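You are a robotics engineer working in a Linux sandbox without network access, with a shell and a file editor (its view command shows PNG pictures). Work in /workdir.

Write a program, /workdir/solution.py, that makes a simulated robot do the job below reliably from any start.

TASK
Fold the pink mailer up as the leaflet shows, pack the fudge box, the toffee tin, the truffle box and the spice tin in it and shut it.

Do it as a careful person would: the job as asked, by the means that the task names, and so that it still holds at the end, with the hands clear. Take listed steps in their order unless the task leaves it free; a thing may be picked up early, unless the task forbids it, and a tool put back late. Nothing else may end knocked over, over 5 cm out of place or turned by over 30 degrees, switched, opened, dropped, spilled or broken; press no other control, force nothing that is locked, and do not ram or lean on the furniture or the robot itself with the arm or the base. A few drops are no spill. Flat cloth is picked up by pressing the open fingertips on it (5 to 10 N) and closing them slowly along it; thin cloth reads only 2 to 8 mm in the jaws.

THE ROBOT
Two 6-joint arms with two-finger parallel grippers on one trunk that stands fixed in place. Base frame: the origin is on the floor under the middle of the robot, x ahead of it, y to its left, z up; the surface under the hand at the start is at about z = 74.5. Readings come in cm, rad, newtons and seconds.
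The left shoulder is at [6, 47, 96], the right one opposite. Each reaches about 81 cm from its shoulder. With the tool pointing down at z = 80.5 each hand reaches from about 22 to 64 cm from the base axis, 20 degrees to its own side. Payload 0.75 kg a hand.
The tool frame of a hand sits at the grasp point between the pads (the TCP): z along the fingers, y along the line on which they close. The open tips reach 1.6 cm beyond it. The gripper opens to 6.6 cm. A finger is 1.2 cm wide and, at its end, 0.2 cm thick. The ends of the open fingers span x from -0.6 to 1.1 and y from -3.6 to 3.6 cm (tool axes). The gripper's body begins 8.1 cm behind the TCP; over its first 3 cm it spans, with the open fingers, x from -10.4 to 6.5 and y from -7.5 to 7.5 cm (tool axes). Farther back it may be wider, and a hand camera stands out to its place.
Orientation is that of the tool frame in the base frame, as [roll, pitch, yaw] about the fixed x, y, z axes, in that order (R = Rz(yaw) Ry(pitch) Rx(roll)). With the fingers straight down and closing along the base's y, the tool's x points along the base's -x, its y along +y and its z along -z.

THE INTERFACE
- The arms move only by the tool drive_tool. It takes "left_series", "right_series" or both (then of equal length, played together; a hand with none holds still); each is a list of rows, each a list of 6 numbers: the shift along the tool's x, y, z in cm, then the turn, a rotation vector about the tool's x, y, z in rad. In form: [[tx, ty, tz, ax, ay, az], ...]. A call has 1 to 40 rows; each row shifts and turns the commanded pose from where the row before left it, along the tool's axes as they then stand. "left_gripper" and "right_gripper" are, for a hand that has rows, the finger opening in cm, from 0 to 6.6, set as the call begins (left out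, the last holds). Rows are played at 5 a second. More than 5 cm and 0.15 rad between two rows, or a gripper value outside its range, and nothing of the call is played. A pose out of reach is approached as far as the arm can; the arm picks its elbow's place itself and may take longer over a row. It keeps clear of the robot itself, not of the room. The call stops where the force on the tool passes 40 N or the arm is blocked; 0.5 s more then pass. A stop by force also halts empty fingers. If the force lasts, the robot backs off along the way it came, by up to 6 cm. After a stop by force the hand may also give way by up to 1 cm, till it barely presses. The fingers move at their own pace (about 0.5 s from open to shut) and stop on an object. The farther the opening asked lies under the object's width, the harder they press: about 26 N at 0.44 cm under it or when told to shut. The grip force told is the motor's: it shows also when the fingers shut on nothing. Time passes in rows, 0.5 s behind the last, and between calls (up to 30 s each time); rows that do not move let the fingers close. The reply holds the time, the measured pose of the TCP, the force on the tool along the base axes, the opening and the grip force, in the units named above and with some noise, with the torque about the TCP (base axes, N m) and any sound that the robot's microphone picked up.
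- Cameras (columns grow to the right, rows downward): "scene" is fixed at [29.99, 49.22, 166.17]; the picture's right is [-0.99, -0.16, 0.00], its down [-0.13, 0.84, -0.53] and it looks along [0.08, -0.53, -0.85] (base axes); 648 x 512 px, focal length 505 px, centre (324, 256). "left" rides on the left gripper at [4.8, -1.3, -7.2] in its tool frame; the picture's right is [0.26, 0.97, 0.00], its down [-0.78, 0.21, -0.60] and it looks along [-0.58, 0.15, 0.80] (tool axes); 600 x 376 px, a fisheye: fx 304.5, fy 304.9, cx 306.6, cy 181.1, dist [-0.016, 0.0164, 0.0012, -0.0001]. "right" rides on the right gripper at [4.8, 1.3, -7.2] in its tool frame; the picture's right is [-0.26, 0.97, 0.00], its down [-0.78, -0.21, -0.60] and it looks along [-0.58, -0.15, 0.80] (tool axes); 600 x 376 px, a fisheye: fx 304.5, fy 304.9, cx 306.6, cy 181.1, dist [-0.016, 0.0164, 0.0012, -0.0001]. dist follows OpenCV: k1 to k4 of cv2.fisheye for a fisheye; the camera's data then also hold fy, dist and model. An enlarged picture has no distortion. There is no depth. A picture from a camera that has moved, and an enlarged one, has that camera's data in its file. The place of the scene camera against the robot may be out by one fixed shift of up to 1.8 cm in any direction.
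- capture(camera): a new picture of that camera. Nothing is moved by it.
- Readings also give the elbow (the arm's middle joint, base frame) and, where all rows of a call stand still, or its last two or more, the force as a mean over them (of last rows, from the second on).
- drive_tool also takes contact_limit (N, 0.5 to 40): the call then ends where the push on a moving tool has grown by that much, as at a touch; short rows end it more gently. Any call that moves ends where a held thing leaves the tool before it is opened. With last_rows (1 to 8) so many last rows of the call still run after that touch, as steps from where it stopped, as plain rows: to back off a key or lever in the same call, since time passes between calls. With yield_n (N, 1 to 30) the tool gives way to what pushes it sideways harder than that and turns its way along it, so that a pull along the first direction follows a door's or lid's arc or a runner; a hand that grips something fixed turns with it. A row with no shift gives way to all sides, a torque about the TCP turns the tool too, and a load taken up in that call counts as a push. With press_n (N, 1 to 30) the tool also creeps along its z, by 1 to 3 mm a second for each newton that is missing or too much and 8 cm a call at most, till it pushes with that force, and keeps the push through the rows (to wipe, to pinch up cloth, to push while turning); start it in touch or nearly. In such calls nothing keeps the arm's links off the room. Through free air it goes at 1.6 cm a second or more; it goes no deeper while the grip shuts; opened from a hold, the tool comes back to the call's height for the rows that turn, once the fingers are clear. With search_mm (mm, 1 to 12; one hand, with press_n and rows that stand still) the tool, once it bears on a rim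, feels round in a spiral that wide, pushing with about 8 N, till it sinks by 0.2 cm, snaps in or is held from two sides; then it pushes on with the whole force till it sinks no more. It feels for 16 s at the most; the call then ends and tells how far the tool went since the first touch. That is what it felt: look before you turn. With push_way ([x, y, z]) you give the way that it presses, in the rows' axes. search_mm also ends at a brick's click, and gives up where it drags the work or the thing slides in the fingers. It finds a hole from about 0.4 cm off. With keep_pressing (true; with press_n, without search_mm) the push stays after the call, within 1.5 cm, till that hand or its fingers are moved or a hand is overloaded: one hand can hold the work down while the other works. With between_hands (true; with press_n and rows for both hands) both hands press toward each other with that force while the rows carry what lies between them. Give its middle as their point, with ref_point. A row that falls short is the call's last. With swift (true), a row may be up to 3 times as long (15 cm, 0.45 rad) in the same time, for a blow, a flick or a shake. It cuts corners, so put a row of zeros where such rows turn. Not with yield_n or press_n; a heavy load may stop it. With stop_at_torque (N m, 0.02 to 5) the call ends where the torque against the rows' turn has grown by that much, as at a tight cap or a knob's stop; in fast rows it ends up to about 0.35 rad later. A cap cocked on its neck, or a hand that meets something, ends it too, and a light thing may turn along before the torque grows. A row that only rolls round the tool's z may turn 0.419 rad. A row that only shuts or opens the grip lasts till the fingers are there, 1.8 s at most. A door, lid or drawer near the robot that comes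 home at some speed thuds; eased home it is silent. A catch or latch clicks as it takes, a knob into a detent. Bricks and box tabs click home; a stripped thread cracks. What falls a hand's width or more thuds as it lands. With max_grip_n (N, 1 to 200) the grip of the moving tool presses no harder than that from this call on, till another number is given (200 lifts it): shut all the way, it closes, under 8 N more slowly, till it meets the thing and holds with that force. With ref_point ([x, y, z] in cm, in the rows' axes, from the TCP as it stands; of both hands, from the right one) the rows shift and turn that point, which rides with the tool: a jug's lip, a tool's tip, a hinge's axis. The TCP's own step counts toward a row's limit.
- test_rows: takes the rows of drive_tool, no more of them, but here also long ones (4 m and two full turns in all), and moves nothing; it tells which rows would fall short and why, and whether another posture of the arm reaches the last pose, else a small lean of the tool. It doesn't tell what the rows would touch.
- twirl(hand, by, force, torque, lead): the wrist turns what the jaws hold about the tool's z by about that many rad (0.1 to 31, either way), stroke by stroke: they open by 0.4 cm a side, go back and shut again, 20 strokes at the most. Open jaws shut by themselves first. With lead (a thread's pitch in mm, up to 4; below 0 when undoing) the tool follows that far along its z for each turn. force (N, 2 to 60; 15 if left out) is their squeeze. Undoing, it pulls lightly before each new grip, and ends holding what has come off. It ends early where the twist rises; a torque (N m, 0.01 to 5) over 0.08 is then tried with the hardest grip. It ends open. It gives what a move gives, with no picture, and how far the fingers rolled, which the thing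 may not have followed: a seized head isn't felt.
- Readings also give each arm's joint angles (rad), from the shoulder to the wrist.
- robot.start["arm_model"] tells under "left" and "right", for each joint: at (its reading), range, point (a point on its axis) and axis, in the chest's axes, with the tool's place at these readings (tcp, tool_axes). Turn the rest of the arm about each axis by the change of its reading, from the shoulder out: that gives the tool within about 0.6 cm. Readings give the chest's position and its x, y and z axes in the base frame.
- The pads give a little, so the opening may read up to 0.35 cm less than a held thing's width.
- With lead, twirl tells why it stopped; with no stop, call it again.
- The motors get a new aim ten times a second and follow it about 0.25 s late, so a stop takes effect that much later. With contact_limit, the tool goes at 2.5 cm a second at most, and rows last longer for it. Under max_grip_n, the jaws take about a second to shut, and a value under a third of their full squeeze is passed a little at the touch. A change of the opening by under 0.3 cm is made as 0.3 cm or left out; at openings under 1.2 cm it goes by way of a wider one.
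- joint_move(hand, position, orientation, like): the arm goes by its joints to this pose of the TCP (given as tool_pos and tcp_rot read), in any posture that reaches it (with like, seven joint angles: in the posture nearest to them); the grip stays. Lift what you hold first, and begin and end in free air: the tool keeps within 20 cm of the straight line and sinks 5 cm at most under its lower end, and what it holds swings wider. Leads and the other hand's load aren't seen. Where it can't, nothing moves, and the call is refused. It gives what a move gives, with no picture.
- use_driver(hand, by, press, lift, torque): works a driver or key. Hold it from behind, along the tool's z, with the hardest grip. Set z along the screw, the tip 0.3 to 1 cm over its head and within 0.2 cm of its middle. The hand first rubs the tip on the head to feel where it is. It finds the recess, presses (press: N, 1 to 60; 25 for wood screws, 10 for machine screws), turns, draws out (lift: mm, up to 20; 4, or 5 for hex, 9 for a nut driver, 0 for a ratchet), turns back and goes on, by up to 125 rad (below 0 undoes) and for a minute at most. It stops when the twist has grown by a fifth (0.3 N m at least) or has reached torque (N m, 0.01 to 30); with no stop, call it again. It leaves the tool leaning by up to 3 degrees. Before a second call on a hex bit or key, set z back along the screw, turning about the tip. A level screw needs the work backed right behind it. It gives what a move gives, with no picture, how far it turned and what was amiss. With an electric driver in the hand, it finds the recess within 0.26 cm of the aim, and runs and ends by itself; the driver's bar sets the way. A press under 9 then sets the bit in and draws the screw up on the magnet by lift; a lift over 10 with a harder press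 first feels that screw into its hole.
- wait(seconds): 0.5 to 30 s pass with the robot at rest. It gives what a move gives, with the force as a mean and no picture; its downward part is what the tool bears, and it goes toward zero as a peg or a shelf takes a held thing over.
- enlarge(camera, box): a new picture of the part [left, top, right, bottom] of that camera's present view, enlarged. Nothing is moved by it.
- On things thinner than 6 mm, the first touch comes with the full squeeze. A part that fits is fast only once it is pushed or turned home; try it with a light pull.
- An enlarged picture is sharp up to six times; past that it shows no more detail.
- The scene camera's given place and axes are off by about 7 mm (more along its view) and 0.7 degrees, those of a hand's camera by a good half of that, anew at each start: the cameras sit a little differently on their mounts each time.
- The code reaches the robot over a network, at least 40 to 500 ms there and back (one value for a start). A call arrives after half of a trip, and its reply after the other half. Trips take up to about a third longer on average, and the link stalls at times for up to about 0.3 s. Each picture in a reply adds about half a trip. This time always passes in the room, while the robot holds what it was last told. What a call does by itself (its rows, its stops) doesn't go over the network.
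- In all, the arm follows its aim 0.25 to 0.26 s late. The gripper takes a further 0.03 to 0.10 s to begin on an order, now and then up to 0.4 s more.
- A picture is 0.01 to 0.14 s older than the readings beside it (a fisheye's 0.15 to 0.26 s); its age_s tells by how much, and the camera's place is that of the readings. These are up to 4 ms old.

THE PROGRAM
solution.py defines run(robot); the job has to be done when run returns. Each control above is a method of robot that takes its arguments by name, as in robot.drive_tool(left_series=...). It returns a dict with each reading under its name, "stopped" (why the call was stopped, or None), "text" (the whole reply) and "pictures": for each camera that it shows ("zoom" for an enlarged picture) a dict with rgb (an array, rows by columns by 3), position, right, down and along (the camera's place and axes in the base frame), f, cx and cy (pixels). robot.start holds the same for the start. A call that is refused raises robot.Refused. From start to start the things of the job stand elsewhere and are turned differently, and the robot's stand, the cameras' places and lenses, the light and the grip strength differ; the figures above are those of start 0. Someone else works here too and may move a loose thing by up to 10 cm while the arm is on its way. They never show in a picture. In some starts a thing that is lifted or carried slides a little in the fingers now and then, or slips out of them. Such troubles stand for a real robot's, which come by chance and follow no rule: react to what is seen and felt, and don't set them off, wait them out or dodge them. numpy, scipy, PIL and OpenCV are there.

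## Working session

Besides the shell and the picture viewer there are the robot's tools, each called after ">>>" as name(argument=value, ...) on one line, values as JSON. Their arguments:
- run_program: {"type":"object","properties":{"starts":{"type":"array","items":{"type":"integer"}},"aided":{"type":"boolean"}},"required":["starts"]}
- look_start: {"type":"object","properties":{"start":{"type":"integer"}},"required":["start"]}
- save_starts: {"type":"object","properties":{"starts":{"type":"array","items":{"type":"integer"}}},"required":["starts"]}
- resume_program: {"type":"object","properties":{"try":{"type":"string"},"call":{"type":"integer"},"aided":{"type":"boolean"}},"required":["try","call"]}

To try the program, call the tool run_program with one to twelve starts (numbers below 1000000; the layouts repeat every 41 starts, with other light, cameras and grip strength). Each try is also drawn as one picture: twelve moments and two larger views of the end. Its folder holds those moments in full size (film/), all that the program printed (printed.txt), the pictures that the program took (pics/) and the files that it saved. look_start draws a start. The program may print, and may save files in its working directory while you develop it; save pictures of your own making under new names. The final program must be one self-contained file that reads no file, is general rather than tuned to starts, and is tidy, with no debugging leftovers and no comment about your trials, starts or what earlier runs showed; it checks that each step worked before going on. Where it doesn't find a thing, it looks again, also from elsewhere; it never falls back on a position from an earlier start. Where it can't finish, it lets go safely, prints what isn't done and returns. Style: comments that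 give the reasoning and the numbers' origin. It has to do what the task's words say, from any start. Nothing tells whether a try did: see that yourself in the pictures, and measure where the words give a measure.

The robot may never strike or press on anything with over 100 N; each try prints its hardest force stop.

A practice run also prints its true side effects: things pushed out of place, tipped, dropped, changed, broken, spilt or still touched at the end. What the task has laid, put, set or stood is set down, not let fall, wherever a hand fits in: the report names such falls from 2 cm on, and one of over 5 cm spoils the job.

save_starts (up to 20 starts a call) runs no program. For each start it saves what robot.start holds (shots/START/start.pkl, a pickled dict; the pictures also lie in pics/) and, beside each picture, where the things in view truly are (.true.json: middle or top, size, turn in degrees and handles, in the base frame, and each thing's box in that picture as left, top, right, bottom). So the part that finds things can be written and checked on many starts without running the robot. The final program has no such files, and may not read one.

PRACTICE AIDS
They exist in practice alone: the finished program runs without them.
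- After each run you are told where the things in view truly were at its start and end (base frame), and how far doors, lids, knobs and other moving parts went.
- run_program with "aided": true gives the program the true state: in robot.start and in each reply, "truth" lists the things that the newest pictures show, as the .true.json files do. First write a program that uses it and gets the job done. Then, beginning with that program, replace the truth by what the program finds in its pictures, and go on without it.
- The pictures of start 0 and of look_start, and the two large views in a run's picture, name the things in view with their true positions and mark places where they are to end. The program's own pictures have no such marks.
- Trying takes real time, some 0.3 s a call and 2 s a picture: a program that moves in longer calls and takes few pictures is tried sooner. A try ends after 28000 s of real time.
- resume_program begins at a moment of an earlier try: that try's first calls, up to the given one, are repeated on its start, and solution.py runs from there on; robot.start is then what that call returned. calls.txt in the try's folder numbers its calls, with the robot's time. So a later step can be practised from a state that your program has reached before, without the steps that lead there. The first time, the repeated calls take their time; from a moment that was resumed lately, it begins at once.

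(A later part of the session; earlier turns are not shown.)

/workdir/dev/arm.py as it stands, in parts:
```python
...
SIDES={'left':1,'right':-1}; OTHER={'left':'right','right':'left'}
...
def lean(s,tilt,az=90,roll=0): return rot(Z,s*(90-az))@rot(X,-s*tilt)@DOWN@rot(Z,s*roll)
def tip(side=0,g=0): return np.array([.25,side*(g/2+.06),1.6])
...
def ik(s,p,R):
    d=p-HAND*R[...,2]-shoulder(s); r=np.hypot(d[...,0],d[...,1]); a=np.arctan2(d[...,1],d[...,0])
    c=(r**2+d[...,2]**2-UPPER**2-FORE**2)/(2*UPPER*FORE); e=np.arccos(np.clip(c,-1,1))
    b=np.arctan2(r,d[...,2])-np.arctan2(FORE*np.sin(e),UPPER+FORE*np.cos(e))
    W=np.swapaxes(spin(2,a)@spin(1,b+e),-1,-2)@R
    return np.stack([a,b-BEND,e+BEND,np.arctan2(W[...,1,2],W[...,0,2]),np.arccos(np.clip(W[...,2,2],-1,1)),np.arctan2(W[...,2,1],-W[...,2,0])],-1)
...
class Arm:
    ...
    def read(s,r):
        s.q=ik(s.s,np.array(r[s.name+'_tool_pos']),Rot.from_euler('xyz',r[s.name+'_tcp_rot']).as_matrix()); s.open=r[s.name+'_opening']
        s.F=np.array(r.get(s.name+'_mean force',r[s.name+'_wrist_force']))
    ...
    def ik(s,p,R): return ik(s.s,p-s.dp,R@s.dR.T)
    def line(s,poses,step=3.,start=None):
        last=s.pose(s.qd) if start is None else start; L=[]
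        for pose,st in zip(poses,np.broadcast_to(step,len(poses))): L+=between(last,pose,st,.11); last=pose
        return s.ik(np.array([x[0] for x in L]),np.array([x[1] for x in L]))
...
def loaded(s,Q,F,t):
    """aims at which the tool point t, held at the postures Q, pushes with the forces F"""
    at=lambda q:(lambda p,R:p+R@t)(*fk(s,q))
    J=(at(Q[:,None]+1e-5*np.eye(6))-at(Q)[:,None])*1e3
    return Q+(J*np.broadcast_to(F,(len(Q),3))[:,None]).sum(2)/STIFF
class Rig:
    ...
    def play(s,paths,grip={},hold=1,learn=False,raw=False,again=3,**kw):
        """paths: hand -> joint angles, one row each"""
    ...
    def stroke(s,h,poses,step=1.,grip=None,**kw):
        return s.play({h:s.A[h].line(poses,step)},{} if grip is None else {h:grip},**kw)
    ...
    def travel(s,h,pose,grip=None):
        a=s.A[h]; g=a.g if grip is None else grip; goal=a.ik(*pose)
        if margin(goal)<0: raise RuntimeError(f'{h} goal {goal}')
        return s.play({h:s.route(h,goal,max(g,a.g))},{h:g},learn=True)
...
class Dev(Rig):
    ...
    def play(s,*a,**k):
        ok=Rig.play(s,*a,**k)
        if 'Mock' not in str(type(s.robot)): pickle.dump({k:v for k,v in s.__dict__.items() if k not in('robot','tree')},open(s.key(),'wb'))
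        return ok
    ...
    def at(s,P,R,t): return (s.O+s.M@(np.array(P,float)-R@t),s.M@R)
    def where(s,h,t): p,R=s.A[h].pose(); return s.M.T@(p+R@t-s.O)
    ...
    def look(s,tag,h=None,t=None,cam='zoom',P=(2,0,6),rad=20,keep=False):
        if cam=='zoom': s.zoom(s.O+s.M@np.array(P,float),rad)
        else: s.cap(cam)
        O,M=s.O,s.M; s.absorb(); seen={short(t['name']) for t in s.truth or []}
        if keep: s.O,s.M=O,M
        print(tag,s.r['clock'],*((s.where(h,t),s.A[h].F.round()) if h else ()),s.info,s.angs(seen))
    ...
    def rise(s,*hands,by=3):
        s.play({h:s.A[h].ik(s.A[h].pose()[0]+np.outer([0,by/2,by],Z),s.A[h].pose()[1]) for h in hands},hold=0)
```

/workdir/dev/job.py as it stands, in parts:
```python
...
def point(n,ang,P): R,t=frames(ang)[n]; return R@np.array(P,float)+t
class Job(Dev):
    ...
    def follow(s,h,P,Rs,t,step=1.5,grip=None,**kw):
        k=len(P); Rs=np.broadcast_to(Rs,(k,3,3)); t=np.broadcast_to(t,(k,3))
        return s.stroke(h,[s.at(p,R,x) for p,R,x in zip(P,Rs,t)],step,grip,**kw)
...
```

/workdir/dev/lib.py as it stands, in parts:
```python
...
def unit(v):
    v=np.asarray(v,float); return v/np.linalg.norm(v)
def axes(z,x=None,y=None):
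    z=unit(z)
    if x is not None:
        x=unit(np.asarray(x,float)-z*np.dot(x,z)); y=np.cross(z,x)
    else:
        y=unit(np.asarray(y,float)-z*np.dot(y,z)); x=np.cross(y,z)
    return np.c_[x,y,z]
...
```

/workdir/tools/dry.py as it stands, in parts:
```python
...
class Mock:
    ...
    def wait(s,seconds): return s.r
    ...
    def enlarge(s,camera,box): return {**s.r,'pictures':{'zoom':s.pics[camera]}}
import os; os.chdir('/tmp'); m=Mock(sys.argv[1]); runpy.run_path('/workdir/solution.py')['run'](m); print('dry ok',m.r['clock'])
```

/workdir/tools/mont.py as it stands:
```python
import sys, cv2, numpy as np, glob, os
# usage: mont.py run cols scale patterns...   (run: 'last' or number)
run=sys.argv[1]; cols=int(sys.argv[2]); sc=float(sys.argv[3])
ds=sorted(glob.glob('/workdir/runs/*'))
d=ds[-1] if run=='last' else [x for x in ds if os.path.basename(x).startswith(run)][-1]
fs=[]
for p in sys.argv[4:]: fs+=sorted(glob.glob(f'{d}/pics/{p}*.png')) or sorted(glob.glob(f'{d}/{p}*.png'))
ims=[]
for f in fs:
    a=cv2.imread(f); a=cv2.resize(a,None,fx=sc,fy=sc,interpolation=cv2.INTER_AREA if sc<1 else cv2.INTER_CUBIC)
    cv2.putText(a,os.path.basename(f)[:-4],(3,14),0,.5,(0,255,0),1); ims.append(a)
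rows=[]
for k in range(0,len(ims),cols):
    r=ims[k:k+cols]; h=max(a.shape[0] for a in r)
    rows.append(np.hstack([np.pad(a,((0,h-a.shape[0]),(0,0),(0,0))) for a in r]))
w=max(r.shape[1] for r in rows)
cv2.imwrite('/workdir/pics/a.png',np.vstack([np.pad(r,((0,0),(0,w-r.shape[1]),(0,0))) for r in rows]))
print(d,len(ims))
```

View /workdir/pics/a.png

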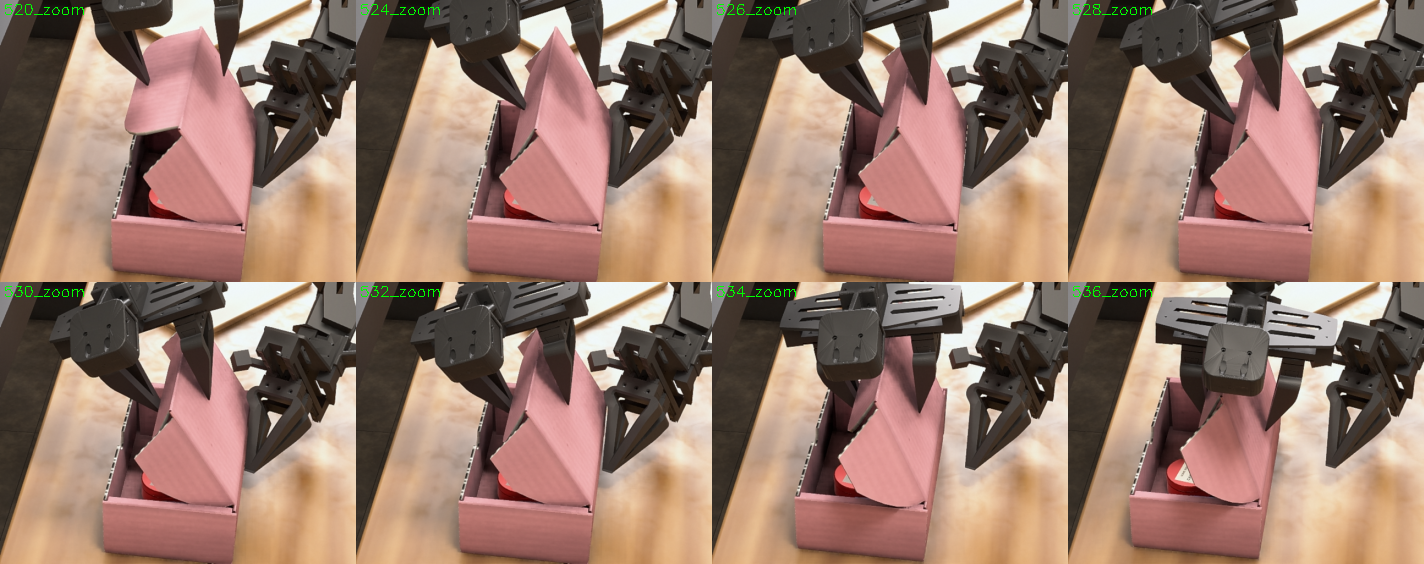

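```bash
cd /workdir; cat dev/model.py; grep -n "" runs/103_start5/calls.txt | tail -24 | cut -c1-110
```

```text
from lib import *
from scipy.ndimage import map_coordinates
T=0.3
def mirror(poly): return [(u,-v) for u,v in poly[::-1]]
def both(half): return half+mirror(half)
EAR=[(6.0,9.0),(11.27,9.0),(11.09,11.77),(9.69,14.23),(6.4,14.23),(6.0,13.83)]
LEFT={ # name: parent, hinge point (u,v), outward direction (u,v), outline, hinge edges omitted by rule
 'OW':('base',(0,9.3),(0,1),[(-5.65,9.3),(5.65,9.3),(5.82,9.9),(5.82,15.1),(-5.82,15.1),(-5.82,9.9)]),
 'WT':('OW',(0,15.1),(0,1),[(-5.4,15.1),(5.4,15.1),(5.37,15.8),(-5.37,15.8)]),
 'IW':('WT',(0,15.8),(0,1),[(-5.37,15.8),(5.37,15.8),(5.08,21.35),(4.0,21.35),(2.0,21.35),(-2.0,21.35),(-4.0,21.35),(-5.08,21.35)]),
 'BE':('BW',(0,9.0),(0,1),EAR),
 'FE':('FW',(0,9.0),(0,1),[(-u,v) for u,v in EAR[::-1]]),
 'WG':('LID',(0,8.15),(0,1),[(11.75,8.15),(21.75,8.15),(20.08,13.05),(16.4,13.05),(15.0,12.25),(13.8,11.4),(12.9,10.57),(12.25,9.75),(11.85,8.93)]),
}
PANELS={'base':(None,None,None,both([(5.65,9.3),(-5.65,9.3)])),
 'FW':('base',(-5.65,0),(-1,0),both([(-5.65,9.0),(-11.48,9.0),(-11.48,1.05),(-10.74,.74),(-10.43,.01)])),
 'BW':('base',(5.65,0),(1,0),both([(11.5,9.0),(5.65,9.0)])),
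 'LID':('BW',(11.5,0),(1,0),both([(22.42,8.15),(11.5,8.15)])),
 'TF':('LID',(22.42,0),(1,0),both([(27.65,5.6),(27.48,6.4),(27.0,7.1),(26.3,7.57),(25.5,7.73),(22.42,7.73)]))}
for side,sg in(('L',1),('R',-1)):
    for n,(par,hp,d,poly) in LEFT.items():
        PANELS[side+n]=(side+par if par in LEFT else par,(hp[0],sg*hp[1]),(d[0],sg*d[1]),poly if sg>0 else mirror(poly))
SLOTS=[[(a*1.8,b*8.42),(a*4.16,b*8.42),(a*4.16,b*8.89),(a*1.8,b*8.89)] for a in(1,-1) for b in(1,-1)]
NAMES=list(PANELS)
def inside(poly,pts):
    poly=np.asarray(poly); a=poly[None]; b=np.roll(poly,-1,0)[None]; x=pts[:,:1]; y=pts[:,1:2]
    with np.errstate(divide='ignore',invalid='ignore'):
        hit=((a[...,1]>y)!=(b[...,1]>y))&(x<a[...,0]+(y-a[...,1])*(b[...,0]-a[...,0])/(b[...,1]-a[...,1]))
    return hit.sum(1)%2==1
def frames(ang):
    F={'base':(np.eye(3),np.zeros(3))}
    for n in NAMES[1:]:
        par,hp,d,_=PANELS[n]; Q=rot([d[1],-d[0],0],ang.get(n,0.)); h=np.array([hp[0],hp[1],T/2]); R,t=F[par]
        F[n]=(R@Q,t+R@(h-Q@h))
    return F
def edge_samples(step=.35):
    S=[]
    for k,n in enumerate(NAMES):
        polys=[(PANELS[n][3],1)]+([(s,-1) for s in SLOTS] if n=='base' else [])
        for poly,sg in polys:
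            p=np.array(poly,float); q=np.roll(p,-1,0); sg*=np.sign((p[:,0]*q[:,1]-p[:,1]*q[:,0]).sum())
            for a,b in zip(p,q):
                L=np.linalg.norm(b-a); t=(b-a)/L; o=sg*np.array([t[1],-t[0]])
                if L<.4: continue
                m=max(1,int(L/step))
                for s in (np.arange(m)+.5)/m:
                    x=a+(b-a)*s
                    if n[1:]=='IW' and abs(x[1])>21.3 and 1.9<abs(x[0])<4.1: continue
                    hinge=any(inside(PANELS[j][3],(x+.05*o)[None])[0] for j in NAMES if j!=n)
                    if not hinge: S.append([k,*x,*t,*o])
    return np.array(S)
EDGE=edge_samples()
def edges3d(ang,eye,F=None,sel=None):
    """outline of the face that each panel shows to the eye: points, tangents, outward directions"""
    F=F or frames(ang); E=EDGE if sel is None else EDGE[sel]; k=E[:,0].astype(int)
    R=np.array([F[n][0] for n in NAMES]); t=np.array([F[n][1] for n in NAMES])
    h=np.einsum('ki,ki->k',eye-t,R[:,:,2])
    loc=np.c_[E[:,1:3],np.where(h>T/2,T,0)[k]]
    P=np.einsum('nij,nj->ni',R[k],loc)+t[k]
    return P,np.einsum('nij,nj->ni',R[k][:,:,:2],E[:,3:5]),np.einsum('nij,nj->ni',R[k][:,:,:2],E[:,5:7])
def hits(F,eye,P):
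    """for each panel, the share of the way from the eye to each point at which the ray meets it (inf if not)"""
    out=np.full((len(NAMES),len(P)),np.inf)
    for k,n in enumerate(NAMES):
        R,t=F[n]; e=(eye-t)@R; q=(P-t)@R; w=T if e[2]>T/2 else 0
        with np.errstate(divide='ignore',invalid='ignore'): s=(w-e[2])/(q[:,2]-e[2])
        x=e[:2]+s[:,None]*(q[:,:2]-e[:2]); ok=(s>0)&inside(PANELS[n][3],np.nan_to_num(x))
        out[k,ok]=s[ok]
    return out
def moved(c,R,t):
    """the camera c as seen in a frame whose pose in the base frame is R, t"""
    c=dict(c); c['position']=R.T@(np.array(c['position'])-t)
    for a in('right','down','along'): c[a]=R.T@np.array(c[a])
    return c
def nudged(c,x,about):
    c=dict(c); Q=Rot.from_rotvec(x[3:6]).as_matrix(); c['position']=about+Q@(c['position']-about)+x[:3]
    for a in('right','down','along'): c[a]=Q@c[a]
    return c
def pinkness(rgb,sigma=.8):
    a=np.log(cv2.GaussianBlur(rgb.astype(np.float32),(0,0),sigma)+25); return a[...,0]+a[...,2]-2*a[...,1],a.mean(2)
def draw(c,ang,im=None,col=(0,255,0),sc=1):
    im=cv2.resize(c['rgb'][:,:,::-1],None,fx=sc,fy=sc) if im is None else im
    F=frames(ang); P,_,_=edges3d(ang,c['position'],F); H=hits(F,c['position'],P); H[EDGE[:,0].astype(int),np.arange(len(P))]=np.inf
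    for p in project(c,P[H.min(0)>.995]): cv2.circle(im,(int(p[0]*sc*4-2),int(p[1]*sc*4-2)),3,col,-1,shift=2)
    return im
def fit_flat(c,about,ranges=(40,30,20,12,8,5,3,3),ang={}):
    m,lum=pinkness(c['rgb']); Hh,Ww=m.shape; x=np.zeros(6); c0=c
    for r in ranges:
        c=nudged(c0,x,about); P,Tn,On=edges3d(ang,c['position']); p=project(c,P)
        t=project(c,P+.05*Tn)-p; n=np.c_[t[:,1],-t[:,0]]; n/=np.linalg.norm(n,axis=1)[:,None]; n*=np.sign(((project(c,P+.05*On)-p)*n).sum(1))[:,None]
        ok=(p[:,0]>3)&(p[:,0]<Ww-3)&(p[:,1]>3)&(p[:,1]<Hh-3)
        if r>8: ok&=(hits(frames(ang),c['position'],P+On*.6).min(0)==np.inf)
        s=np.arange(-r-2,r+2.1,.5); Q=p[ok,None]+s[None,:,None]*n[ok,None]-.5
        v=map_coordinates(m,[Q[...,1],Q[...,0]],order=1,mode='nearest'); l=map_coordinates(lum,[Q[...,1],Q[...,0]],order=1,mode='nearest')
        g=(v[:,:-4]-v[:,4:])*(np.minimum(l[:,:-4],np.roll(l,-6,1)[:,4:])>4.5)*(v[:,:-4]>.05); s=s[2:-2]
        k=(g*np.exp(-.5*(s/r)**2)).argmax(1); i=np.arange(len(k)); w=np.clip(g[i,k]/.1,0,1)*(g[i,k]>.03)
        kk=np.clip(k,1,len(s)-2); a,b_,d=g[i,kk-1],g[i,kk],g[i,kk+1]; off=s[kk]+.25*np.clip((a-d)/np.minimum(a-2*b_+d,-1e-6),-1,1)
        J=np.stack([((project(nudged(c0,x+1e-4*e,about),P[ok])-p[ok])*n[ok]).sum(1)/1e-4 for e in np.eye(6)],1)
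        pr=np.diag(1/np.array([.7,.7,.7,.07,.07,.07])**2); dx=np.zeros(6); sg=max(.5,r/5)
        for it in range(6):
            res=off-J@dx; ww=w/(1+(res/(sg*(3 if it<2 else 1)))**2)/sg**2/6
            dx=np.linalg.solve(J.T@(J*ww[:,None])+pr,J.T@(ww*off)-pr@x)
        x=x+dx
    return nudged(c0,x,about),x,int(((np.abs(res)<1)&(w>0)).sum()),np.median(np.abs(res[w>0]))
433:433 730.7 s drive_tool
434:434 730.9 s enlarge
435:435 732.5 s drive_tool
436:436 732.8 s enlarge
437:437 734.1 s drive_tool
438:438 734.5 s enlarge
439:439 736.0 s drive_tool
440:440 736.2 s enlarge
441:441 737.5 s drive_tool
442:442 737.6 s enlarge
443:443 739.0 s drive_tool
444:444 739.2 s enlarge
445:445 740.7 s drive_tool
446:446 740.9 s enlarge
447:447 742.9 s drive_tool
448:448 743.3 s enlarge
449:449 744.8 s drive_tool
450:450 744.9 s enlarge
451:451 746.9 s drive_tool
452:452 747.1 s enlarge
453:453 749.2 s drive_tool
454:454 749.4 s enlarge
455:455 750.9 s drive_tool
456:456 751.1 s enlarge
```

```bash
cd /workdir; cat > solution.py <<'EOF'
import sys; sys.path.insert(0,'/workdir/dev')
from job import *
def run(robot):
    b=Job(robot); b.show='LID LWG RWG TF'.split(); h='right'; a=b.A[h]; s=a.s; t=tip(); L=b.A['left']; U=b.M[:,0]
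    def tell(tag,keep=True): b.look(f'{tag} {a.open} {a.F.round()} {L.F.round()}',P=(0,0,9),rad=13,keep=keep)
    def pose(k):
        R=lean(s,k[3],0,0); f=-np.sign(R[0,1]); return b.at(point('TF',{'BW':89,'LID':k[0],'TF':k[1]},(22.42+k[2],0,-.1)),R,tip(f,k[4])),tip(f,k[4])
    b.stroke(h,[pose(k)[0] for k in[(32,100,4.3,20,6.6),(32,70,4.5,15,6.6),(32,35,4.5,15,6.6)]],1.5); b.stroke('left',[(L.pose()[0]+2*U,L.pose()[1])]); tell('TF free',False)
    def wingtip(h,lam,wg,out=0,up=0):
        s=SIDES[h]; P=point('L WG R'[1-s:].split()[0][0]+'WG' if 0 else ('L' if s>0 else 'R')+'WG',{'BW':89,'LID':lam,'LWG':wg,'RWG':wg},(19.7,s*10.4,0))
        return b.at(P+[0,s*out,up],lean(s,45,85,0),t)
    for g in SIDES: b.travel(g,wingtip(g,32,82,3,1),0)
    def go(K):
        Q={}
        for g in SIDES:
            A=b.A[g]; P=[wingtip(g,*k[:4]) for k in K]; q=A.ik(np.array([p[0] for p in P]),np.array([p[1] for p in P])); Q[g]=loaded(A.s,q,np.outer([k[4] for k in K],-A.s*b.M[:,1]),t)
        assert b.play(Q)
    go([(32,82,2,.5,0),(32,82,1,0,0),(32,82,.3,0,0),(32,85,0,0,3),(32,90,0,0,6),(32,95,0,0,8),(32,95,0,0,8)]); tell('pushed')
    go([(l,95,0,0,8) for l in np.arange(35,51,3)]); tell('50')
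    go([(l,95,0,0,8) for l in np.arange(53,66,3)]); tell('65')
    go([(65,93,0,0,7),(65,90,0,0,5),(65,88,0,0,3),(65,88,0,0,1),(65,88,.3,0,0),(65,88,1,.1,0),(65,88,2,.5,0),(65,88,3,1.5,0)]); tell('off',False)
    lam=b.ang['LID']
    if lam<45 and b.truth is not None and 'Mock' not in str(type(robot)): return
    lam=max(lam,52)
    P=np.array([6.8,1.5,3.5]); RL=lean(1,55,112,0)
    b.travel('left',b.at(P+[2,0,0]-3*RL[:,2],RL,t),0); b.follow('left',[P+[2,0,0],P],RL,t,.8); ql=L.ik(*b.at(P,RL,t))
    K=np.array([(lam,30,4.2,12,6.6,0),(lam,60,4.2,15,6.6,0),(lam,85,4.1,20,6.6,1),(lam+1,100,4,22,6.6,3),(lam+2,110,3.8,25,6.6,4),(lam+2,110,3.8,25,4.6,4),
       (66,110,3.6,24,4.6,4),(75,104,2,12,4.6,2),(86,88,.2,0,4.6,0)])
    far=cKDTree([[0,0,0]])
    b.travel(h,pose(K[0])[0],6.6); last=pose(K[0])[0]
    for i,k in enumerate(K[1:],1):
        p,tt=pose(k); q=a.line([p],1.,last); last=p; ph=np.radians(k[0]+k[1]); F=np.linspace(K[i-1,5],k[5],len(q)+1)[1:]; n=b.M@[-np.cos(ph),0,-np.sin(ph)]
        assert b.play({h:loaded(s,q,np.outer(F,n),tt),'left':loaded(1,np.tile(ql,(len(q),1)),np.outer(-F*max(0,-np.cos(ph)),U),t)},{h:k[4]})
        if i>1: tell(k[:2])
    b.rise(h,by=6); tell('free',False)
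EOF
sed -i "s/point('L WG R'\[1-s:\].split()\[0\]\[0\]+'WG' if 0 else (/point((/" solution.py; grep -n "def wingtip" -A1 solution.py | cut -c1-170; tools/py tools/dry.py t737.5 2>&1 | grep -v LID= | cut -c1-150
```

```text
9:    def wingtip(h,lam,wg,out=0,up=0):
10-        s=SIDES[h]; P=point(('L' if s>0 else 'R')+'WG',{'BW':89,'LID':lam,'LWG':wg,'RWG':wg},(19.7,s*10.4,0))
state 737.5 0.0
dry ok 779.7
```

>>> resume_program(try="103_start5", call=442, aided=true)

```text
start 5: the program ran to its end; ended at 759 s after 14 calls; force stops 0; side effects: none; picture: runs/104_start5/film.png
truly, at the start (base frame, cm): pink mailer middle [33.4, -2.4, 74.6], turned -93.0 degrees; fudge box middle [41.5, 40.4, 76.3], turned 143.0 degrees; pink mailer inside top [33.8, -2.4, 74.8], turned -93.0 degrees; toffee tin middle [35.6, 33.6, 76.3], turned 132.0 degrees; truffle box middle [34.4, -45.9, 76.3], turned 6.0 degrees; spice tin middle [34.0, -36.9, 76.3], turned -5.0 degrees; pink mailer left outer wall middle [34.2, 9.8, 74.6], turned to -0.0 degrees (shut 90.0, open 0.0); pink mailer left wall top middle [34.4, 13.1, 74.6], turned to 0.0 degrees (shut 90.0, open 0.0); pink mailer left inner wall middle [34.6, 16.2, 74.6], turned to 0.0 degrees (shut 90.0, open 0.0); pink mailer left front ear middle [25.7, 9.6, 74.6], turned to -0.0 degrees (shut 90.0, open 0.0); pink mailer left back ear middle [42.5, 8.6, 74.6], turned to 0.0 degrees (shut 90.0, open 0.0); pink mailer right inner wall middle [32.3, -21.0, 74.6], turned to 0.0 degrees (shut 90.0, open 0.0); pink mailer right wall top middle [32.5, -17.8, 74.6], turned to 0.0 degrees (shut 90.0, open 0.0); pink mailer front wall middle [24.9, -1.9, 74.6], turned to 0.0 degrees (shut 90.0, open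 0.0); pink mailer back wall middle [42.0, -2.9, 74.6], turned to -0.0 degrees (shut 90.0, open 0.0); pink mailer right outer wall middle [32.7, -14.6, 74.6], turned to -0.0 degrees (shut 90.0, open 0.0)
truly, at the end (base frame, cm): pink mailer middle [37.7, -0.8, 74.6], turned -93.0 degrees; fudge box middle [40.3, 4.3, 75.8], turned -1.0 degrees; pink mailer inside top [38.1, -0.8, 74.8], turned -93.0 degrees; toffee tin middle [40.9, -1.7, 75.8], turned 31.0 degrees; truffle box middle [39.5, -6.7, 75.8], turned 179.0 degrees; spice tin middle [36.2, -1.3, 75.8], turned 74.0 degrees; pink mailer left lid wing middle [38.7, 7.5, 83.5], turned to 86.2 degrees (shut 90.0, open 0.0); pink mailer right lid wing middle [37.7, -9.2, 83.5], turned to 86.2 degrees (shut 90.0, open 0.0); pink mailer left wall top middle [38.2, 8.2, 80.4], turned to 90.8 degrees (shut 90.0, open 0.0); pink mailer right wall top middle [37.2, -9.8, 80.4], turned to 91.5 degrees (shut 90.0, open 0.0); pink mailer left front ear middle [35.1, 8.4, 77.4], turned to 89.5 degrees (shut 90.0, open 0.0); pink mailer left outer wall middle [38.3, 8.5, 77.6], turned to 89.5 degrees (shut 90.0, open 0.0); pink mailer left inner wall middle [38.2, 7.8, 77.6], turned to 88.5 degrees (shut 90.0, open 0.0); pink mailer right outer wall middle [37.2, -10.2, 77.6], turned to 89.5 degrees (shut 90.0, open 0.0); pink mailer right inner wall middle [37.2, -9.5, 77.6], turned to 87.8 degrees (shut 90.0, open 0.0); pink mailer tuck flap middle [34.0, -0.6, 88.5], turned to 64.6 degrees (shut 90.0, open 0.0)
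truly, parts that move: pink mailer left outer wall turns from 90 (shut) to 0 (open) degrees: -0 at the start, -0 to 89.5 on the way, 89.5 at the end; pink mailer left wall top turns from 90 (shut) to 0 (open) degrees: 0 at the start, 0 to 91.4 on the way, 90.8 at the end; pink mailer left inner wall turns from 90 (shut) to 0 (open) degrees: 0 at the start, 0 to 88.5 on the way, 88.5 at the end; pink mailer left front ear turns from 90 (shut) to 0 (open) degrees: -0 at the start, -0 to 89.5 on the way, 89.5 at the end; pink mailer left back ear turns from 90 (shut) to 0 (open) degrees: 0 at the start, 0 to 0 on the way, 0 at the end; pink mailer right inner wall turns from 90 (shut) to 0 (open) degrees: 0 at the start, 0 to 87.8 on the way, 87.8 at the end; pink mailer right wall top turns from 90 (shut) to 0 (open) degrees: 0 at the start, 0 to 91.5 on the way, 91.5 at the end; pink mailer front wall turns from 90 (shut) to 0 (open) degrees: 0 at the start, 0 to 89.4 on the way, 89.4 at the end
state 737.5 0.09
TF free 6.61 [-1. -4. -7.] [-21.  13.   6.] 741.8 [[37.7, -1.4, 74.6] yaw -1 tilt 0] LID=31 TF=65 LWG=82 RWG=82
pushed 0.0 [ -9. -14.   2.] [-9. 13.  3.] 751.4 [[37.6, -1.1, 74.6] yaw -1 tilt 0] LID=30 TF=65 LWG=116 RWG=99
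50 0.0 [ 3. -0.  5.] [ 3. -0.  4.] 753.8 [[37.6, -0.8, 74.6] yaw -3 tilt 0] LID=30? TF=65 LWG=111 RWG=94
65 0.0 [3. 0. 4.] [ 3. -1.  5.] 756.1 [[37.6, -0.8, 74.6] yaw -3 tilt 0] LID=30? TF=65 LWG=106 RWG=92
off 0.0 [ 8.  8. -8.] [ 9. -8. -7.] 758.9 [[37.7, -0.8, 74.6] yaw -3 tilt 0] LID=30? TF=65 LWG=86 RWG=86
```

```bash
cd /workdir; ls runs/104_start5/pics | grep png | tr '\n' ' '; python3 tools/mont.py last 4 0.55 $(ls runs/104_start5/pics | grep png | tail -4 | cut -c1-3)
```

```text
525_zoom.png 526_zoom.png 529_zoom.png 534_zoom.png 536_zoom.png 538_zoom.png 540_zoom.png /workdir/runs/104_start5 4
```

View /workdir/pics/a.png

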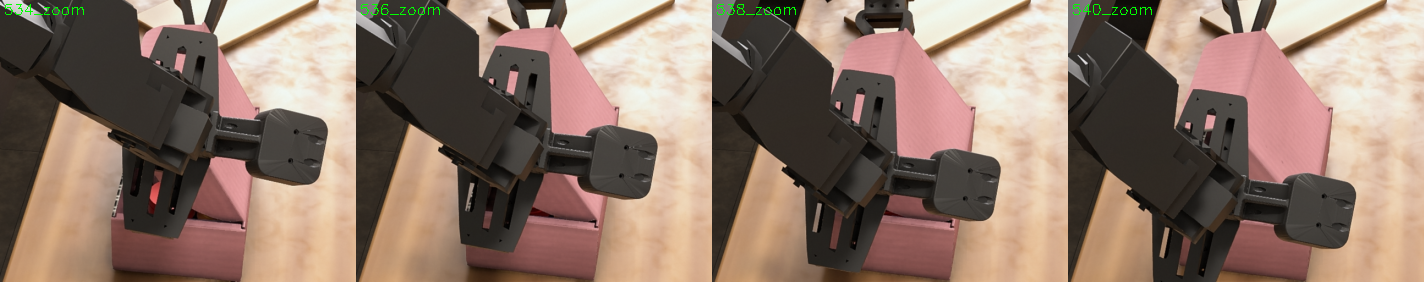

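```bash
cd /workdir; grep -n "" runs/104_start5/calls.txt | tail -15 | cut -c1-60 | tr '\n' ';'; python3 - <<'EOF'
s=open('/workdir/solution.py').read()
i=s.index("    def wingtip"); j=s.index("    lam=b.ang['LID']")
s=s[:i]+"""    G=3.4
    def wingtip(h,lam,wg,out=0,up=0):
        s=SIDES[h]; P=point(('L' if s>0 else 'R')+'WG',{'BW':89,'LID':lam,'LWG':wg,'RWG':wg},(19.7,s*10.35,0)); l=np.radians(lam)
        n=np.array([np.cos(l),0,np.sin(l)]); d=unit(n*2.1-s*Y*np.sqrt(G**2-2.1**2)); bk=np.array([0,s*d[2],-s*d[1]])
        R=axes(-bk,y=d); R=R if R[0,0]<0 else axes(-bk,y=-d); tt=tip(-np.sign(R[:,1]@d),G)
        return b.at(P+s*Y*out+n*up,R,tt),tt,n
    for g in SIDES: b.travel(g,wingtip(g,32,82,2,2.5)[0],G)
    def go(K):
        Q={}
        for g in SIDES:
            A=b.A[g]; P=[wingtip(g,*k[:4]) for k in K]; q=A.ik(np.array([p[0][0] for p in P]),np.array([p[0][1] for p in P]))
            Q[g]=loaded(A.s,q,np.array([-A.s*Y*k[4]-p[2]*k[5] for k,p in zip(K,P)])@b.M.T,P[0][1])
        assert b.play(Q)
    go([(32,82,1.5,1.5,0,0),(32,82,1,.7,0,0),(32,82,.5,.3,0,0),(32,85,0,.2,2,0),(32,88,0,0,4,0),(32,90,0,0,6,0),(33,90,0,0,6,1)]); tell('pushed')
    go([(l,90,0,0,6,2) for l in np.arange(35,51,3)]); tell('50')
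    go([(l,90,0,0,5,2) for l in np.arange(53,69,3)]); tell('68')
    go([(68,88,0,0,3,2),(68,88,0,0,0,2),(68,88,.4,0,0,2),(68,88,.9,0,0,2),(68,88,1.2,0,0,2)]); tell('out')
    go([(68,88,1.2,x,0,0) for x in(0,.4,.8,1.3,2,3)]); tell('off',False)
"""+s[j:]
s=s.replace("""    def tell(tag,keep=True): b.look(f'{tag} {a.open} {a.F.round()} {L.F.round()}',P=(0,0,9),rad=13,keep=keep)
""","""    def tell(tag,keep=True):
        b.look(f'{tag} {a.open} {a.F.round()} {L.F.round()}',P=(0,0,9),rad=13,keep=keep)
        for x in b.truth or []:
            if x['name'].endswith('tuck flap'):
                l=np.radians(np.arange(0,95,.5)); z=80.5+10.92*np.cos(l)+2.6*np.cos(l+np.radians(x['now'])); b.ang['LID']=np.abs(z-x['centre'][2]).argmin()*.5; print('    lid',b.ang['LID'])
""")
s=s.replace("""    b.stroke(h,[pose(k)[0] for k in[(32,100,4.3,20,6.6),(32,70,4.5,15,6.6),(32,35,4.5,15,6.6)]],1.5); b.stroke('left',[(L.pose()[0]+2*U,L.pose()[1])]); tell('TF free',False)
""","")
open('/workdir/solution.py','w').write(s)
EOF
ls dev/states | grep '^74[01]'; tools/py tools/dry.py t741.5 2>&1 | grep -v LID= | cut -c1-150
```

```text
442:442 737.6 s enlarge;443:443 737.9 s enlarge;444:444 740.2 s drive_tool;445:445 741.8 s drive_tool;446:446 742.0 s enlarge;447:447 744.6 s drive_tool;448:448 749.1 s drive_tool;449:449 751.4 s drive_tool;450:450 751.6 s enlarge;451:451 753.8 s drive_tool;452:452 754.0 s enlarge;453:453 756.1 s drive_tool;454:454 756.3 s enlarge;455:455 758.9 s drive_tool;456:456 759.0 s enlarge;740.2_42.28_-8.98.pkl
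740.2_44.87_-1.69.pkl
740.4_33.25_-9.39.pkl
740.4_41.56_-9.78.pkl
740.5_47.9_-3.25.pkl
740.7_43.14_-1.67.pkl
740.7_45.09_-2.13.pkl
740.9_35.4_-8.73.pkl
741.2_42.72_-8.5.pkl
741.8_46.92_-1.68.pkl
Traceback (most recent call last):
  File "/workdir/tools/dry.py", line 28, in <module>
    import os; os.chdir('/tmp'); m=Mock(sys.argv[1]); runpy.run_path('/workdir/solution.py')['run'](m); print('dry ok',m.r['clock'])
                                   ~~~~^^^^^^^^^^^^^
  File "/workdir/tools/dry.py", line 8, in __init__
    import os; d=pickle.load(open(max(glob.glob(f'/workdir/dev/states/{k[1:]}_*'),key=os.path.getmtime),'rb')); s.start={**d['r'],'truth':d['truth'],'
                                  ~~~^^^^^^^^^^^^^^^^^^^^^^^^^^^^^^^^^^^^^^^^^^^^^^^^^^^^^^^^^^^^^^^^^^
ValueError: max() iterable argument is empty
```

```bash
cd /workdir; tools/py tools/dry.py t741.8 2>&1 | grep -v LID= | cut -c1-150
```

```text
state 741.8 0.0
    lid 32.0
    lid 32.0
    lid 32.0
    lid 32.0
    lid 32.0
    lid 32.0
    lid 32.0
    lid 32.0
    lid 32.0
    lid 32.0
    lid 32.0
    lid 32.0
    lid 32.0
dry ok 780.4
```

>>> resume_program(try="104_start5", call=446, aided=true)

```text
start 5: the program ran to its end; ended at 784 s after 33 calls; force stops 0; side effects: none; picture: runs/105_start5/film.png
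truly, at the start (base frame, cm): pink mailer middle [33.4, -2.4, 74.6], turned -93.0 degrees; fudge box middle [41.5, 40.4, 76.3], turned 143.0 degrees; pink mailer inside top [33.8, -2.4, 74.8], turned -93.0 degrees; toffee tin middle [35.6, 33.6, 76.3], turned 132.0 degrees; truffle box middle [34.4, -45.9, 76.3], turned 6.0 degrees; spice tin middle [34.0, -36.9, 76.3], turned -5.0 degrees; pink mailer left outer wall middle [34.2, 9.8, 74.6], turned to -0.0 degrees (shut 90.0, open 0.0); pink mailer left wall top middle [34.4, 13.1, 74.6], turned to 0.0 degrees (shut 90.0, open 0.0); pink mailer left inner wall middle [34.6, 16.2, 74.6], turned to 0.0 degrees (shut 90.0, open 0.0); pink mailer left front ear middle [25.7, 9.6, 74.6], turned to -0.0 degrees (shut 90.0, open 0.0); pink mailer left back ear middle [42.5, 8.6, 74.6], turned to 0.0 degrees (shut 90.0, open 0.0); pink mailer right inner wall middle [32.3, -21.0, 74.6], turned to 0.0 degrees (shut 90.0, open 0.0); pink mailer right wall top middle [32.5, -17.8, 74.6], turned to 0.0 degrees (shut 90.0, open 0.0); pink mailer front wall middle [24.9, -1.9, 74.6], turned to 0.0 degrees (shut 90.0, open 0.0); pink mailer back wall middle [42.0, -2.9, 74.6], turned to -0.0 degrees (shut 90.0, open 0.0); pink mailer right outer wall middle [32.7, -14.6, 74.6], turned to -0.0 degrees (shut 90.0, open 0.0)
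truly, at the end (base frame, cm): pink mailer middle [37.7, -1.5, 74.6], turned -89.0 degrees; fudge box middle [39.8, 3.9, 75.8], turned 3.0 degrees; truffle box middle [39.9, -7.3, 75.8], turned -176.0 degrees; pink mailer back wall middle [43.3, -1.3, 77.6], turned to 91.1 degrees (shut 90.0, open 0.0); pink mailer left back ear middle [40.6, 7.6, 77.4], turned to 89.5 degrees (shut 90.0, open 0.0); pink mailer lid middle [38.0, -1.5, 82.2], turned to 70.8 degrees (shut 90.0, open 0.0); pink mailer tuck flap middle [32.6, -1.6, 81.3], turned to 102.4 degrees (shut 90.0, open 0.0); pink mailer left inner wall middle [37.5, 7.2, 77.6], turned to 88.5 degrees (shut 90.0, open 0.0); pink mailer left lid wing middle [37.1, 6.8, 80.2], turned to 88.4 degrees (shut 90.0, open 0.0); pink mailer left wall top middle [37.5, 7.6, 80.4], turned to 90.8 degrees (shut 90.0, open 0.0); pink mailer left outer wall middle [37.5, 7.9, 77.6], turned to 89.5 degrees (shut 90.0, open 0.0); pink mailer front wall middle [32.0, -1.6, 77.5], turned to 89.5 degrees (shut 90.0, open 0.0); pink mailer right lid wing middle [37.5, -9.7, 80.2], turned to 88.4 degrees (shut 90.0, open 0.0); pink mailer right wall top middle [37.9, -10.5, 80.4], turned to 91.5 degrees (shut 90.0, open 0.0); pink mailer right inner wall middle [37.9, -10.1, 77.6], turned to 87.8 degrees (shut 90.0, open 0.0); pink mailer right outer wall middle [37.9, -10.8, 77.6], turned to 89.5 degrees (shut 90.0, open 0.0)
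truly, parts that move: pink mailer left outer wall turns from 90 (shut) to 0 (open) degrees: -0 at the start, -0 to 89.5 on the way, 89.5 at the end; pink mailer left wall top turns from 90 (shut) to 0 (open) degrees: 0 at the start, 0 to 91.1 on the way, 90.8 at the end; pink mailer left inner wall turns from 90 (shut) to 0 (open) degrees: 0 at the start, 0 to 88.5 on the way, 88.5 at the end; pink mailer left front ear turns from 90 (shut) to 0 (open) degrees: -0 at the start, -0 to 89.5 on the way, 89.5 at the end; pink mailer left back ear turns from 90 (shut) to 0 (open) degrees: 0 at the start, 0 to 89.5 on the way, 89.5 at the end; pink mailer right inner wall turns from 90 (shut) to 0 (open) degrees: 0 at the start, 0 to 87.8 on the way, 87.8 at the end; pink mailer right wall top turns from 90 (shut) to 0 (open) degrees: 0 at the start, 0 to 91.5 on the way, 91.5 at the end; pink mailer front wall turns from 90 (shut) to 0 (open) degrees: 0 at the start, 0 to 89.5 on the way, 89.5 at the end
state 741.8 0.1
pushed 3.45 [10.  5.  1.] [ 9. -3.  1.] 751.1 [[37.1, -1.5, 74.7] yaw 0 tilt 0] LID=33 TF=65 LWG=122 RWG=112
    lid 33.0
50 3.42 [11.  8. -3.] [12. -9. -3.] 753.5 [[37.2, -1.4, 74.6] yaw 0 tilt 0] LID=50 TF=65 LWG=114 RWG=107
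    lid 50.0
68 3.45 [2. 0. 5.] [-1. -0.  6.] 756.0 [[37.2, -1.4, 74.6] yaw 0 tilt 0] LID=64 TF=65? LWG=111 RWG=98
out 3.42 [10. 10. -5.] [  9. -10.  -5.] 758.2 [[37.3, -1.2, 74.6] yaw 0 tilt 0] LID=67 TF=65? LWG=88 RWG=88
off 3.39 [-2. -0. -8.] [-1.  0. -8.] 760.6 [[37.3, -1.2, 74.6] yaw 0 tilt 0] LID=47 TF=65? LWG=88 RWG=88
[52. 85.] 6.61 [1. 4. 6.] [ 6. -3. -4.] 772.3 [[37.2, -1.4, 74.6] yaw 1 tilt 0] LID=44 TF=89 LWG=88 RWG=88
    lid 45.0
[ 53. 100.] 6.61 [-1.  0.  5.] [10. -6. -1.] 773.9 [[37.5, -1.6, 74.6] yaw 2 tilt 0] LID=45 TF=104 LWG=88 RWG=88
    lid 46.0
[ 54. 110.] 6.61 [2. 5. 7.] [-4.  5.  3.] 775.3 [[37.5, -1.6, 74.6] yaw 2 tilt 0] LID=45 TF=114 LWG=88 RWG=88
    lid 45.5
[ 54. 110.] 4.64 [ 6. 16.  1.] [-3.  3.  2.] 776.7 [[37.4, -1.6, 74.6] yaw 2 tilt 0] LID=45 TF=117 LWG=88 RWG=88
    lid 46.0
[ 66. 110.] 4.58 [-0. -0.  7.] [-2.  4.  1.] 778.5 [[37.4, -1.6, 74.6] yaw 2 tilt 0] LID=54 TF=116 LWG=88 RWG=88
    lid 55.0
[ 75. 104.] 4.61 [-11. -15.   4.] [-9.  6. -1.] 780.2 [[37.4, -1.6, 74.6] yaw 2 tilt 0] LID=62 TF=111 LWG=88 RWG=88
    lid 63.0
[86. 88.] 4.61 [-12. -16.   5.] [ 0. -0. -6.] 781.8 [[37.5, -1.4, 74.6] yaw 1 tilt 0] LID=73 TF=102 LWG=88 RWG=88
    lid 74.5
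free 4.49 [-2. -2. -7.] [ 1. -1. -5.] 783.4 [[37.7, -1.5, 74.6] yaw 1 tilt 0] LID=71 TF=102 LWG=88 RWG=88
    lid 72.0
```

```bash
cd /workdir; cp solution.py dev/lid_p4.py; tail -2 runs/105_start5/calls.txt; cat > solution.py <<'EOF'
import sys; sys.path.insert(0,'/workdir/dev')
from job import *
def run(robot):
    b=Job(robot); b.show='LID LWG RWG TF'.split(); h='right'; a=b.A[h]; t=tip()
    def tell(tag,keep=True): b.look(f'{tag} {b.where(h,t)} {a.F.round()}',P=(0,0,5),rad=13,keep=keep)
    R=lean(-1,15,60,0); b.travel('left',(np.array([38,25,100.]),DOWN))
    b.travel(h,b.at((-3.5,-2,12),R,t),0)
    for w,F in((8,1),(7,2),(6.4,2),(6.1,3),(6.1,6),(6.1,12),(6.1,18)):
        q=a.line([b.at((-3.9,-2,w),R,t)],.6); b.play({h:loaded(-1,q,-F*Z,t)}); tell((w,F))
    b.rise(h,by=5); tell('free',False); robot.wait(seconds=5); tell('later')
EOF
tools/py tools/dry.py t783.4 2>&1 | tail -1
```

```text
478 783.4 s drive_tool
479 783.6 s enlarge
dry ok 801.6
```

>>> resume_program(try="105_start5", call=479, aided=true)

```text
start 5: the program ran to its end; ended at 810 s after 21 calls; force stops 0; side effects: none; picture: runs/106_start5/film.png
truly, at the start (base frame, cm): pink mailer middle [33.4, -2.4, 74.6], turned -93.0 degrees; fudge box middle [41.5, 40.4, 76.3], turned 143.0 degrees; pink mailer inside top [33.8, -2.4, 74.8], turned -93.0 degrees; toffee tin middle [35.6, 33.6, 76.3], turned 132.0 degrees; truffle box middle [34.4, -45.9, 76.3], turned 6.0 degrees; spice tin middle [34.0, -36.9, 76.3], turned -5.0 degrees; pink mailer left outer wall middle [34.2, 9.8, 74.6], turned to -0.0 degrees (shut 90.0, open 0.0); pink mailer left wall top middle [34.4, 13.1, 74.6], turned to 0.0 degrees (shut 90.0, open 0.0); pink mailer left inner wall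 middle [34.6, 16.2, 74.6], turned to 0.0 degrees (shut 90.0, open 0.0); pink mailer left front ear middle [25.7, 9.6, 74.6], turned to -0.0 degrees (shut 90.0, open 0.0); pink mailer left back ear middle [42.5, 8.6, 74.6], turned to 0.0 degrees (shut 90.0, open 0.0); pink mailer right inner wall middle [32.3, -21.0, 74.6], turned to 0.0 degrees (shut 90.0, open 0.0); pink mailer right wall top middle [32.5, -17.8, 74.6], turned to 0.0 degrees (shut 90.0, open 0.0); pink mailer front wall middle [24.9, -1.9, 74.6], turned to 0.0 degrees (shut 90.0, open 0.0); pink mailer back wall middle [42.0, -2.9, 74.6], turned to -0.0 degrees (shut 90.0, open 0.0); pink mailer right outer wall middle [32.7, -14.6, 74.6], turned to -0.0 degrees (shut 90.0, open 0.0)
truly, at the end (base frame, cm): pink mailer middle [37.6, -1.5, 74.6], turned -88.0 degrees; fudge box middle [39.8, 3.8, 75.8], turned 3.0 degrees; truffle box middle [39.9, -7.3, 75.8], turned -176.0 degrees; pink mailer lid middle [37.7, -1.5, 80.2], turned to 91.2 degrees (shut 90.0, open 0.0); pink mailer right wall top middle [37.9, -10.6, 80.4], turned to 91.5 degrees (shut 90.0, open 0.0); pink mailer front wall middle [31.9, -1.7, 77.5], turned to 89.2 degrees (shut 90.0, open 0.0); pink mailer tuck flap middle [32.2, -1.7, 77.4], turned to 88.3 degrees (shut 90.0, open 0.0); pink mailer right lid wing middle [37.9, -9.8, 78.1], turned to 88.9 degrees (shut 90.0, open 0.0); pink mailer right front ear middle [34.7, -10.6, 77.5], turned to 89.5 degrees (shut 90.0, open 0.0); pink mailer right inner wall middle [37.9, -10.2, 77.6], turned to 87.8 degrees (shut 90.0, open 0.0); pink mailer right outer wall middle [37.9, -10.9, 77.6], turned to 89.5 degrees (shut 90.0, open 0.0); pink mailer back wall middle [43.2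, -1.4, 77.6], turned to 91.2 degrees (shut 90.0, open 0.0); pink mailer left wall top middle [37.4, 7.5, 80.4], turned to 90.8 degrees (shut 90.0, open 0.0); pink mailer left lid wing middle [37.4, 6.7, 78.1], turned to 88.9 degrees (shut 90.0, open 0.0); pink mailer left front ear middle [34.2, 7.4, 77.5], turned to 89.5 degrees (shut 90.0, open 0.0); pink mailer left inner wall middle [37.4, 7.1, 77.6], turned to 88.5 degrees (shut 90.0, open 0.0)
truly, parts that move: pink mailer left outer wall turns from 90 (shut) to 0 (open) degrees: -0 at the start, -0 to 89.5 on the way, 89.5 at the end; pink mailer left wall top turns from 90 (shut) to 0 (open) degrees: 0 at the start, 0 to 91.1 on the way, 90.8 at the end; pink mailer left inner wall turns from 90 (shut) to 0 (open) degrees: 0 at the start, 0 to 88.5 on the way, 88.5 at the end; pink mailer left front ear turns from 90 (shut) to 0 (open) degrees: -0 at the start, -0 to 89.5 on the way, 89.5 at the end; pink mailer left back ear turns from 90 (shut) to 0 (open) degrees: 0 at the start, 0 to 89.5 on the way, 89.5 at the end; pink mailer right inner wall turns from 90 (shut) to 0 (open) degrees: 0 at the start, 0 to 87.8 on the way, 87.8 at the end; pink mailer right wall top turns from 90 (shut) to 0 (open) degrees: 0 at the start, 0 to 91.5 on the way, 91.5 at the end; pink mailer front wall turns from 90 (shut) to 0 (open) degrees: 0 at the start, 0 to 89.5 on the way, 89.2 at the end
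state 783.4 0.13
(8, 1) [-3.96 -2.19  8.5 ] [3. 3. 7.] 792.0 [[37.7, -1.5, 74.6] yaw 1 tilt 0] LID=75 TF=101 LWG=88 RWG=88
(7, 2) [-4.2  -2.19  7.29] [2. 3. 7.] 793.7 [[37.7, -1.5, 74.6] yaw 1 tilt 0] LID=82 TF=96 LWG=89 RWG=89
(6.4, 2) [-4.2  -2.16  6.74] [1. 3. 6.] 795.1 [[37.7, -1.5, 74.6] yaw 1 tilt 0] LID=85 TF=94 LWG=89 RWG=89
(6.1, 3) [-4.24 -2.18  6.27] [3. 5. 6.] 796.6 [[37.7, -1.5, 74.6] yaw 1 tilt 0] LID=88 TF=92 LWG=89 RWG=89
(6.1, 6) [-4.28 -2.27  6.03] [-4. -6. -3.] 798.1 [[37.7, -1.5, 74.6] yaw 1 tilt 0] LID=89 TF=90 LWG=89 RWG=89
(6.1, 12) [-4.36 -2.41  5.65] [-7. -7.  2.] 799.9 [[37.7, -1.5, 74.6] yaw 1 tilt 0] LID=91 TF=88 LWG=89 RWG=89
(6.1, 18) [-4.4  -2.45  5.63] [-3. -4.  6.] 802.3 [[37.6, -1.5, 74.6] yaw 2 tilt 0] LID=91 TF=88 LWG=89 RWG=89
free [-4.2  -2.57 10.73] [-2. -2. -7.] 804.0 [[37.6, -1.5, 74.6] yaw 2 tilt 0] LID=91 TF=88 LWG=89 RWG=89
later [-4.15 -2.5  10.73] [-2. -2. -7.] 804.0 [[37.6, -1.5, 74.6] yaw 2 tilt 0] LID=91 TF=88 LWG=89 RWG=89
```

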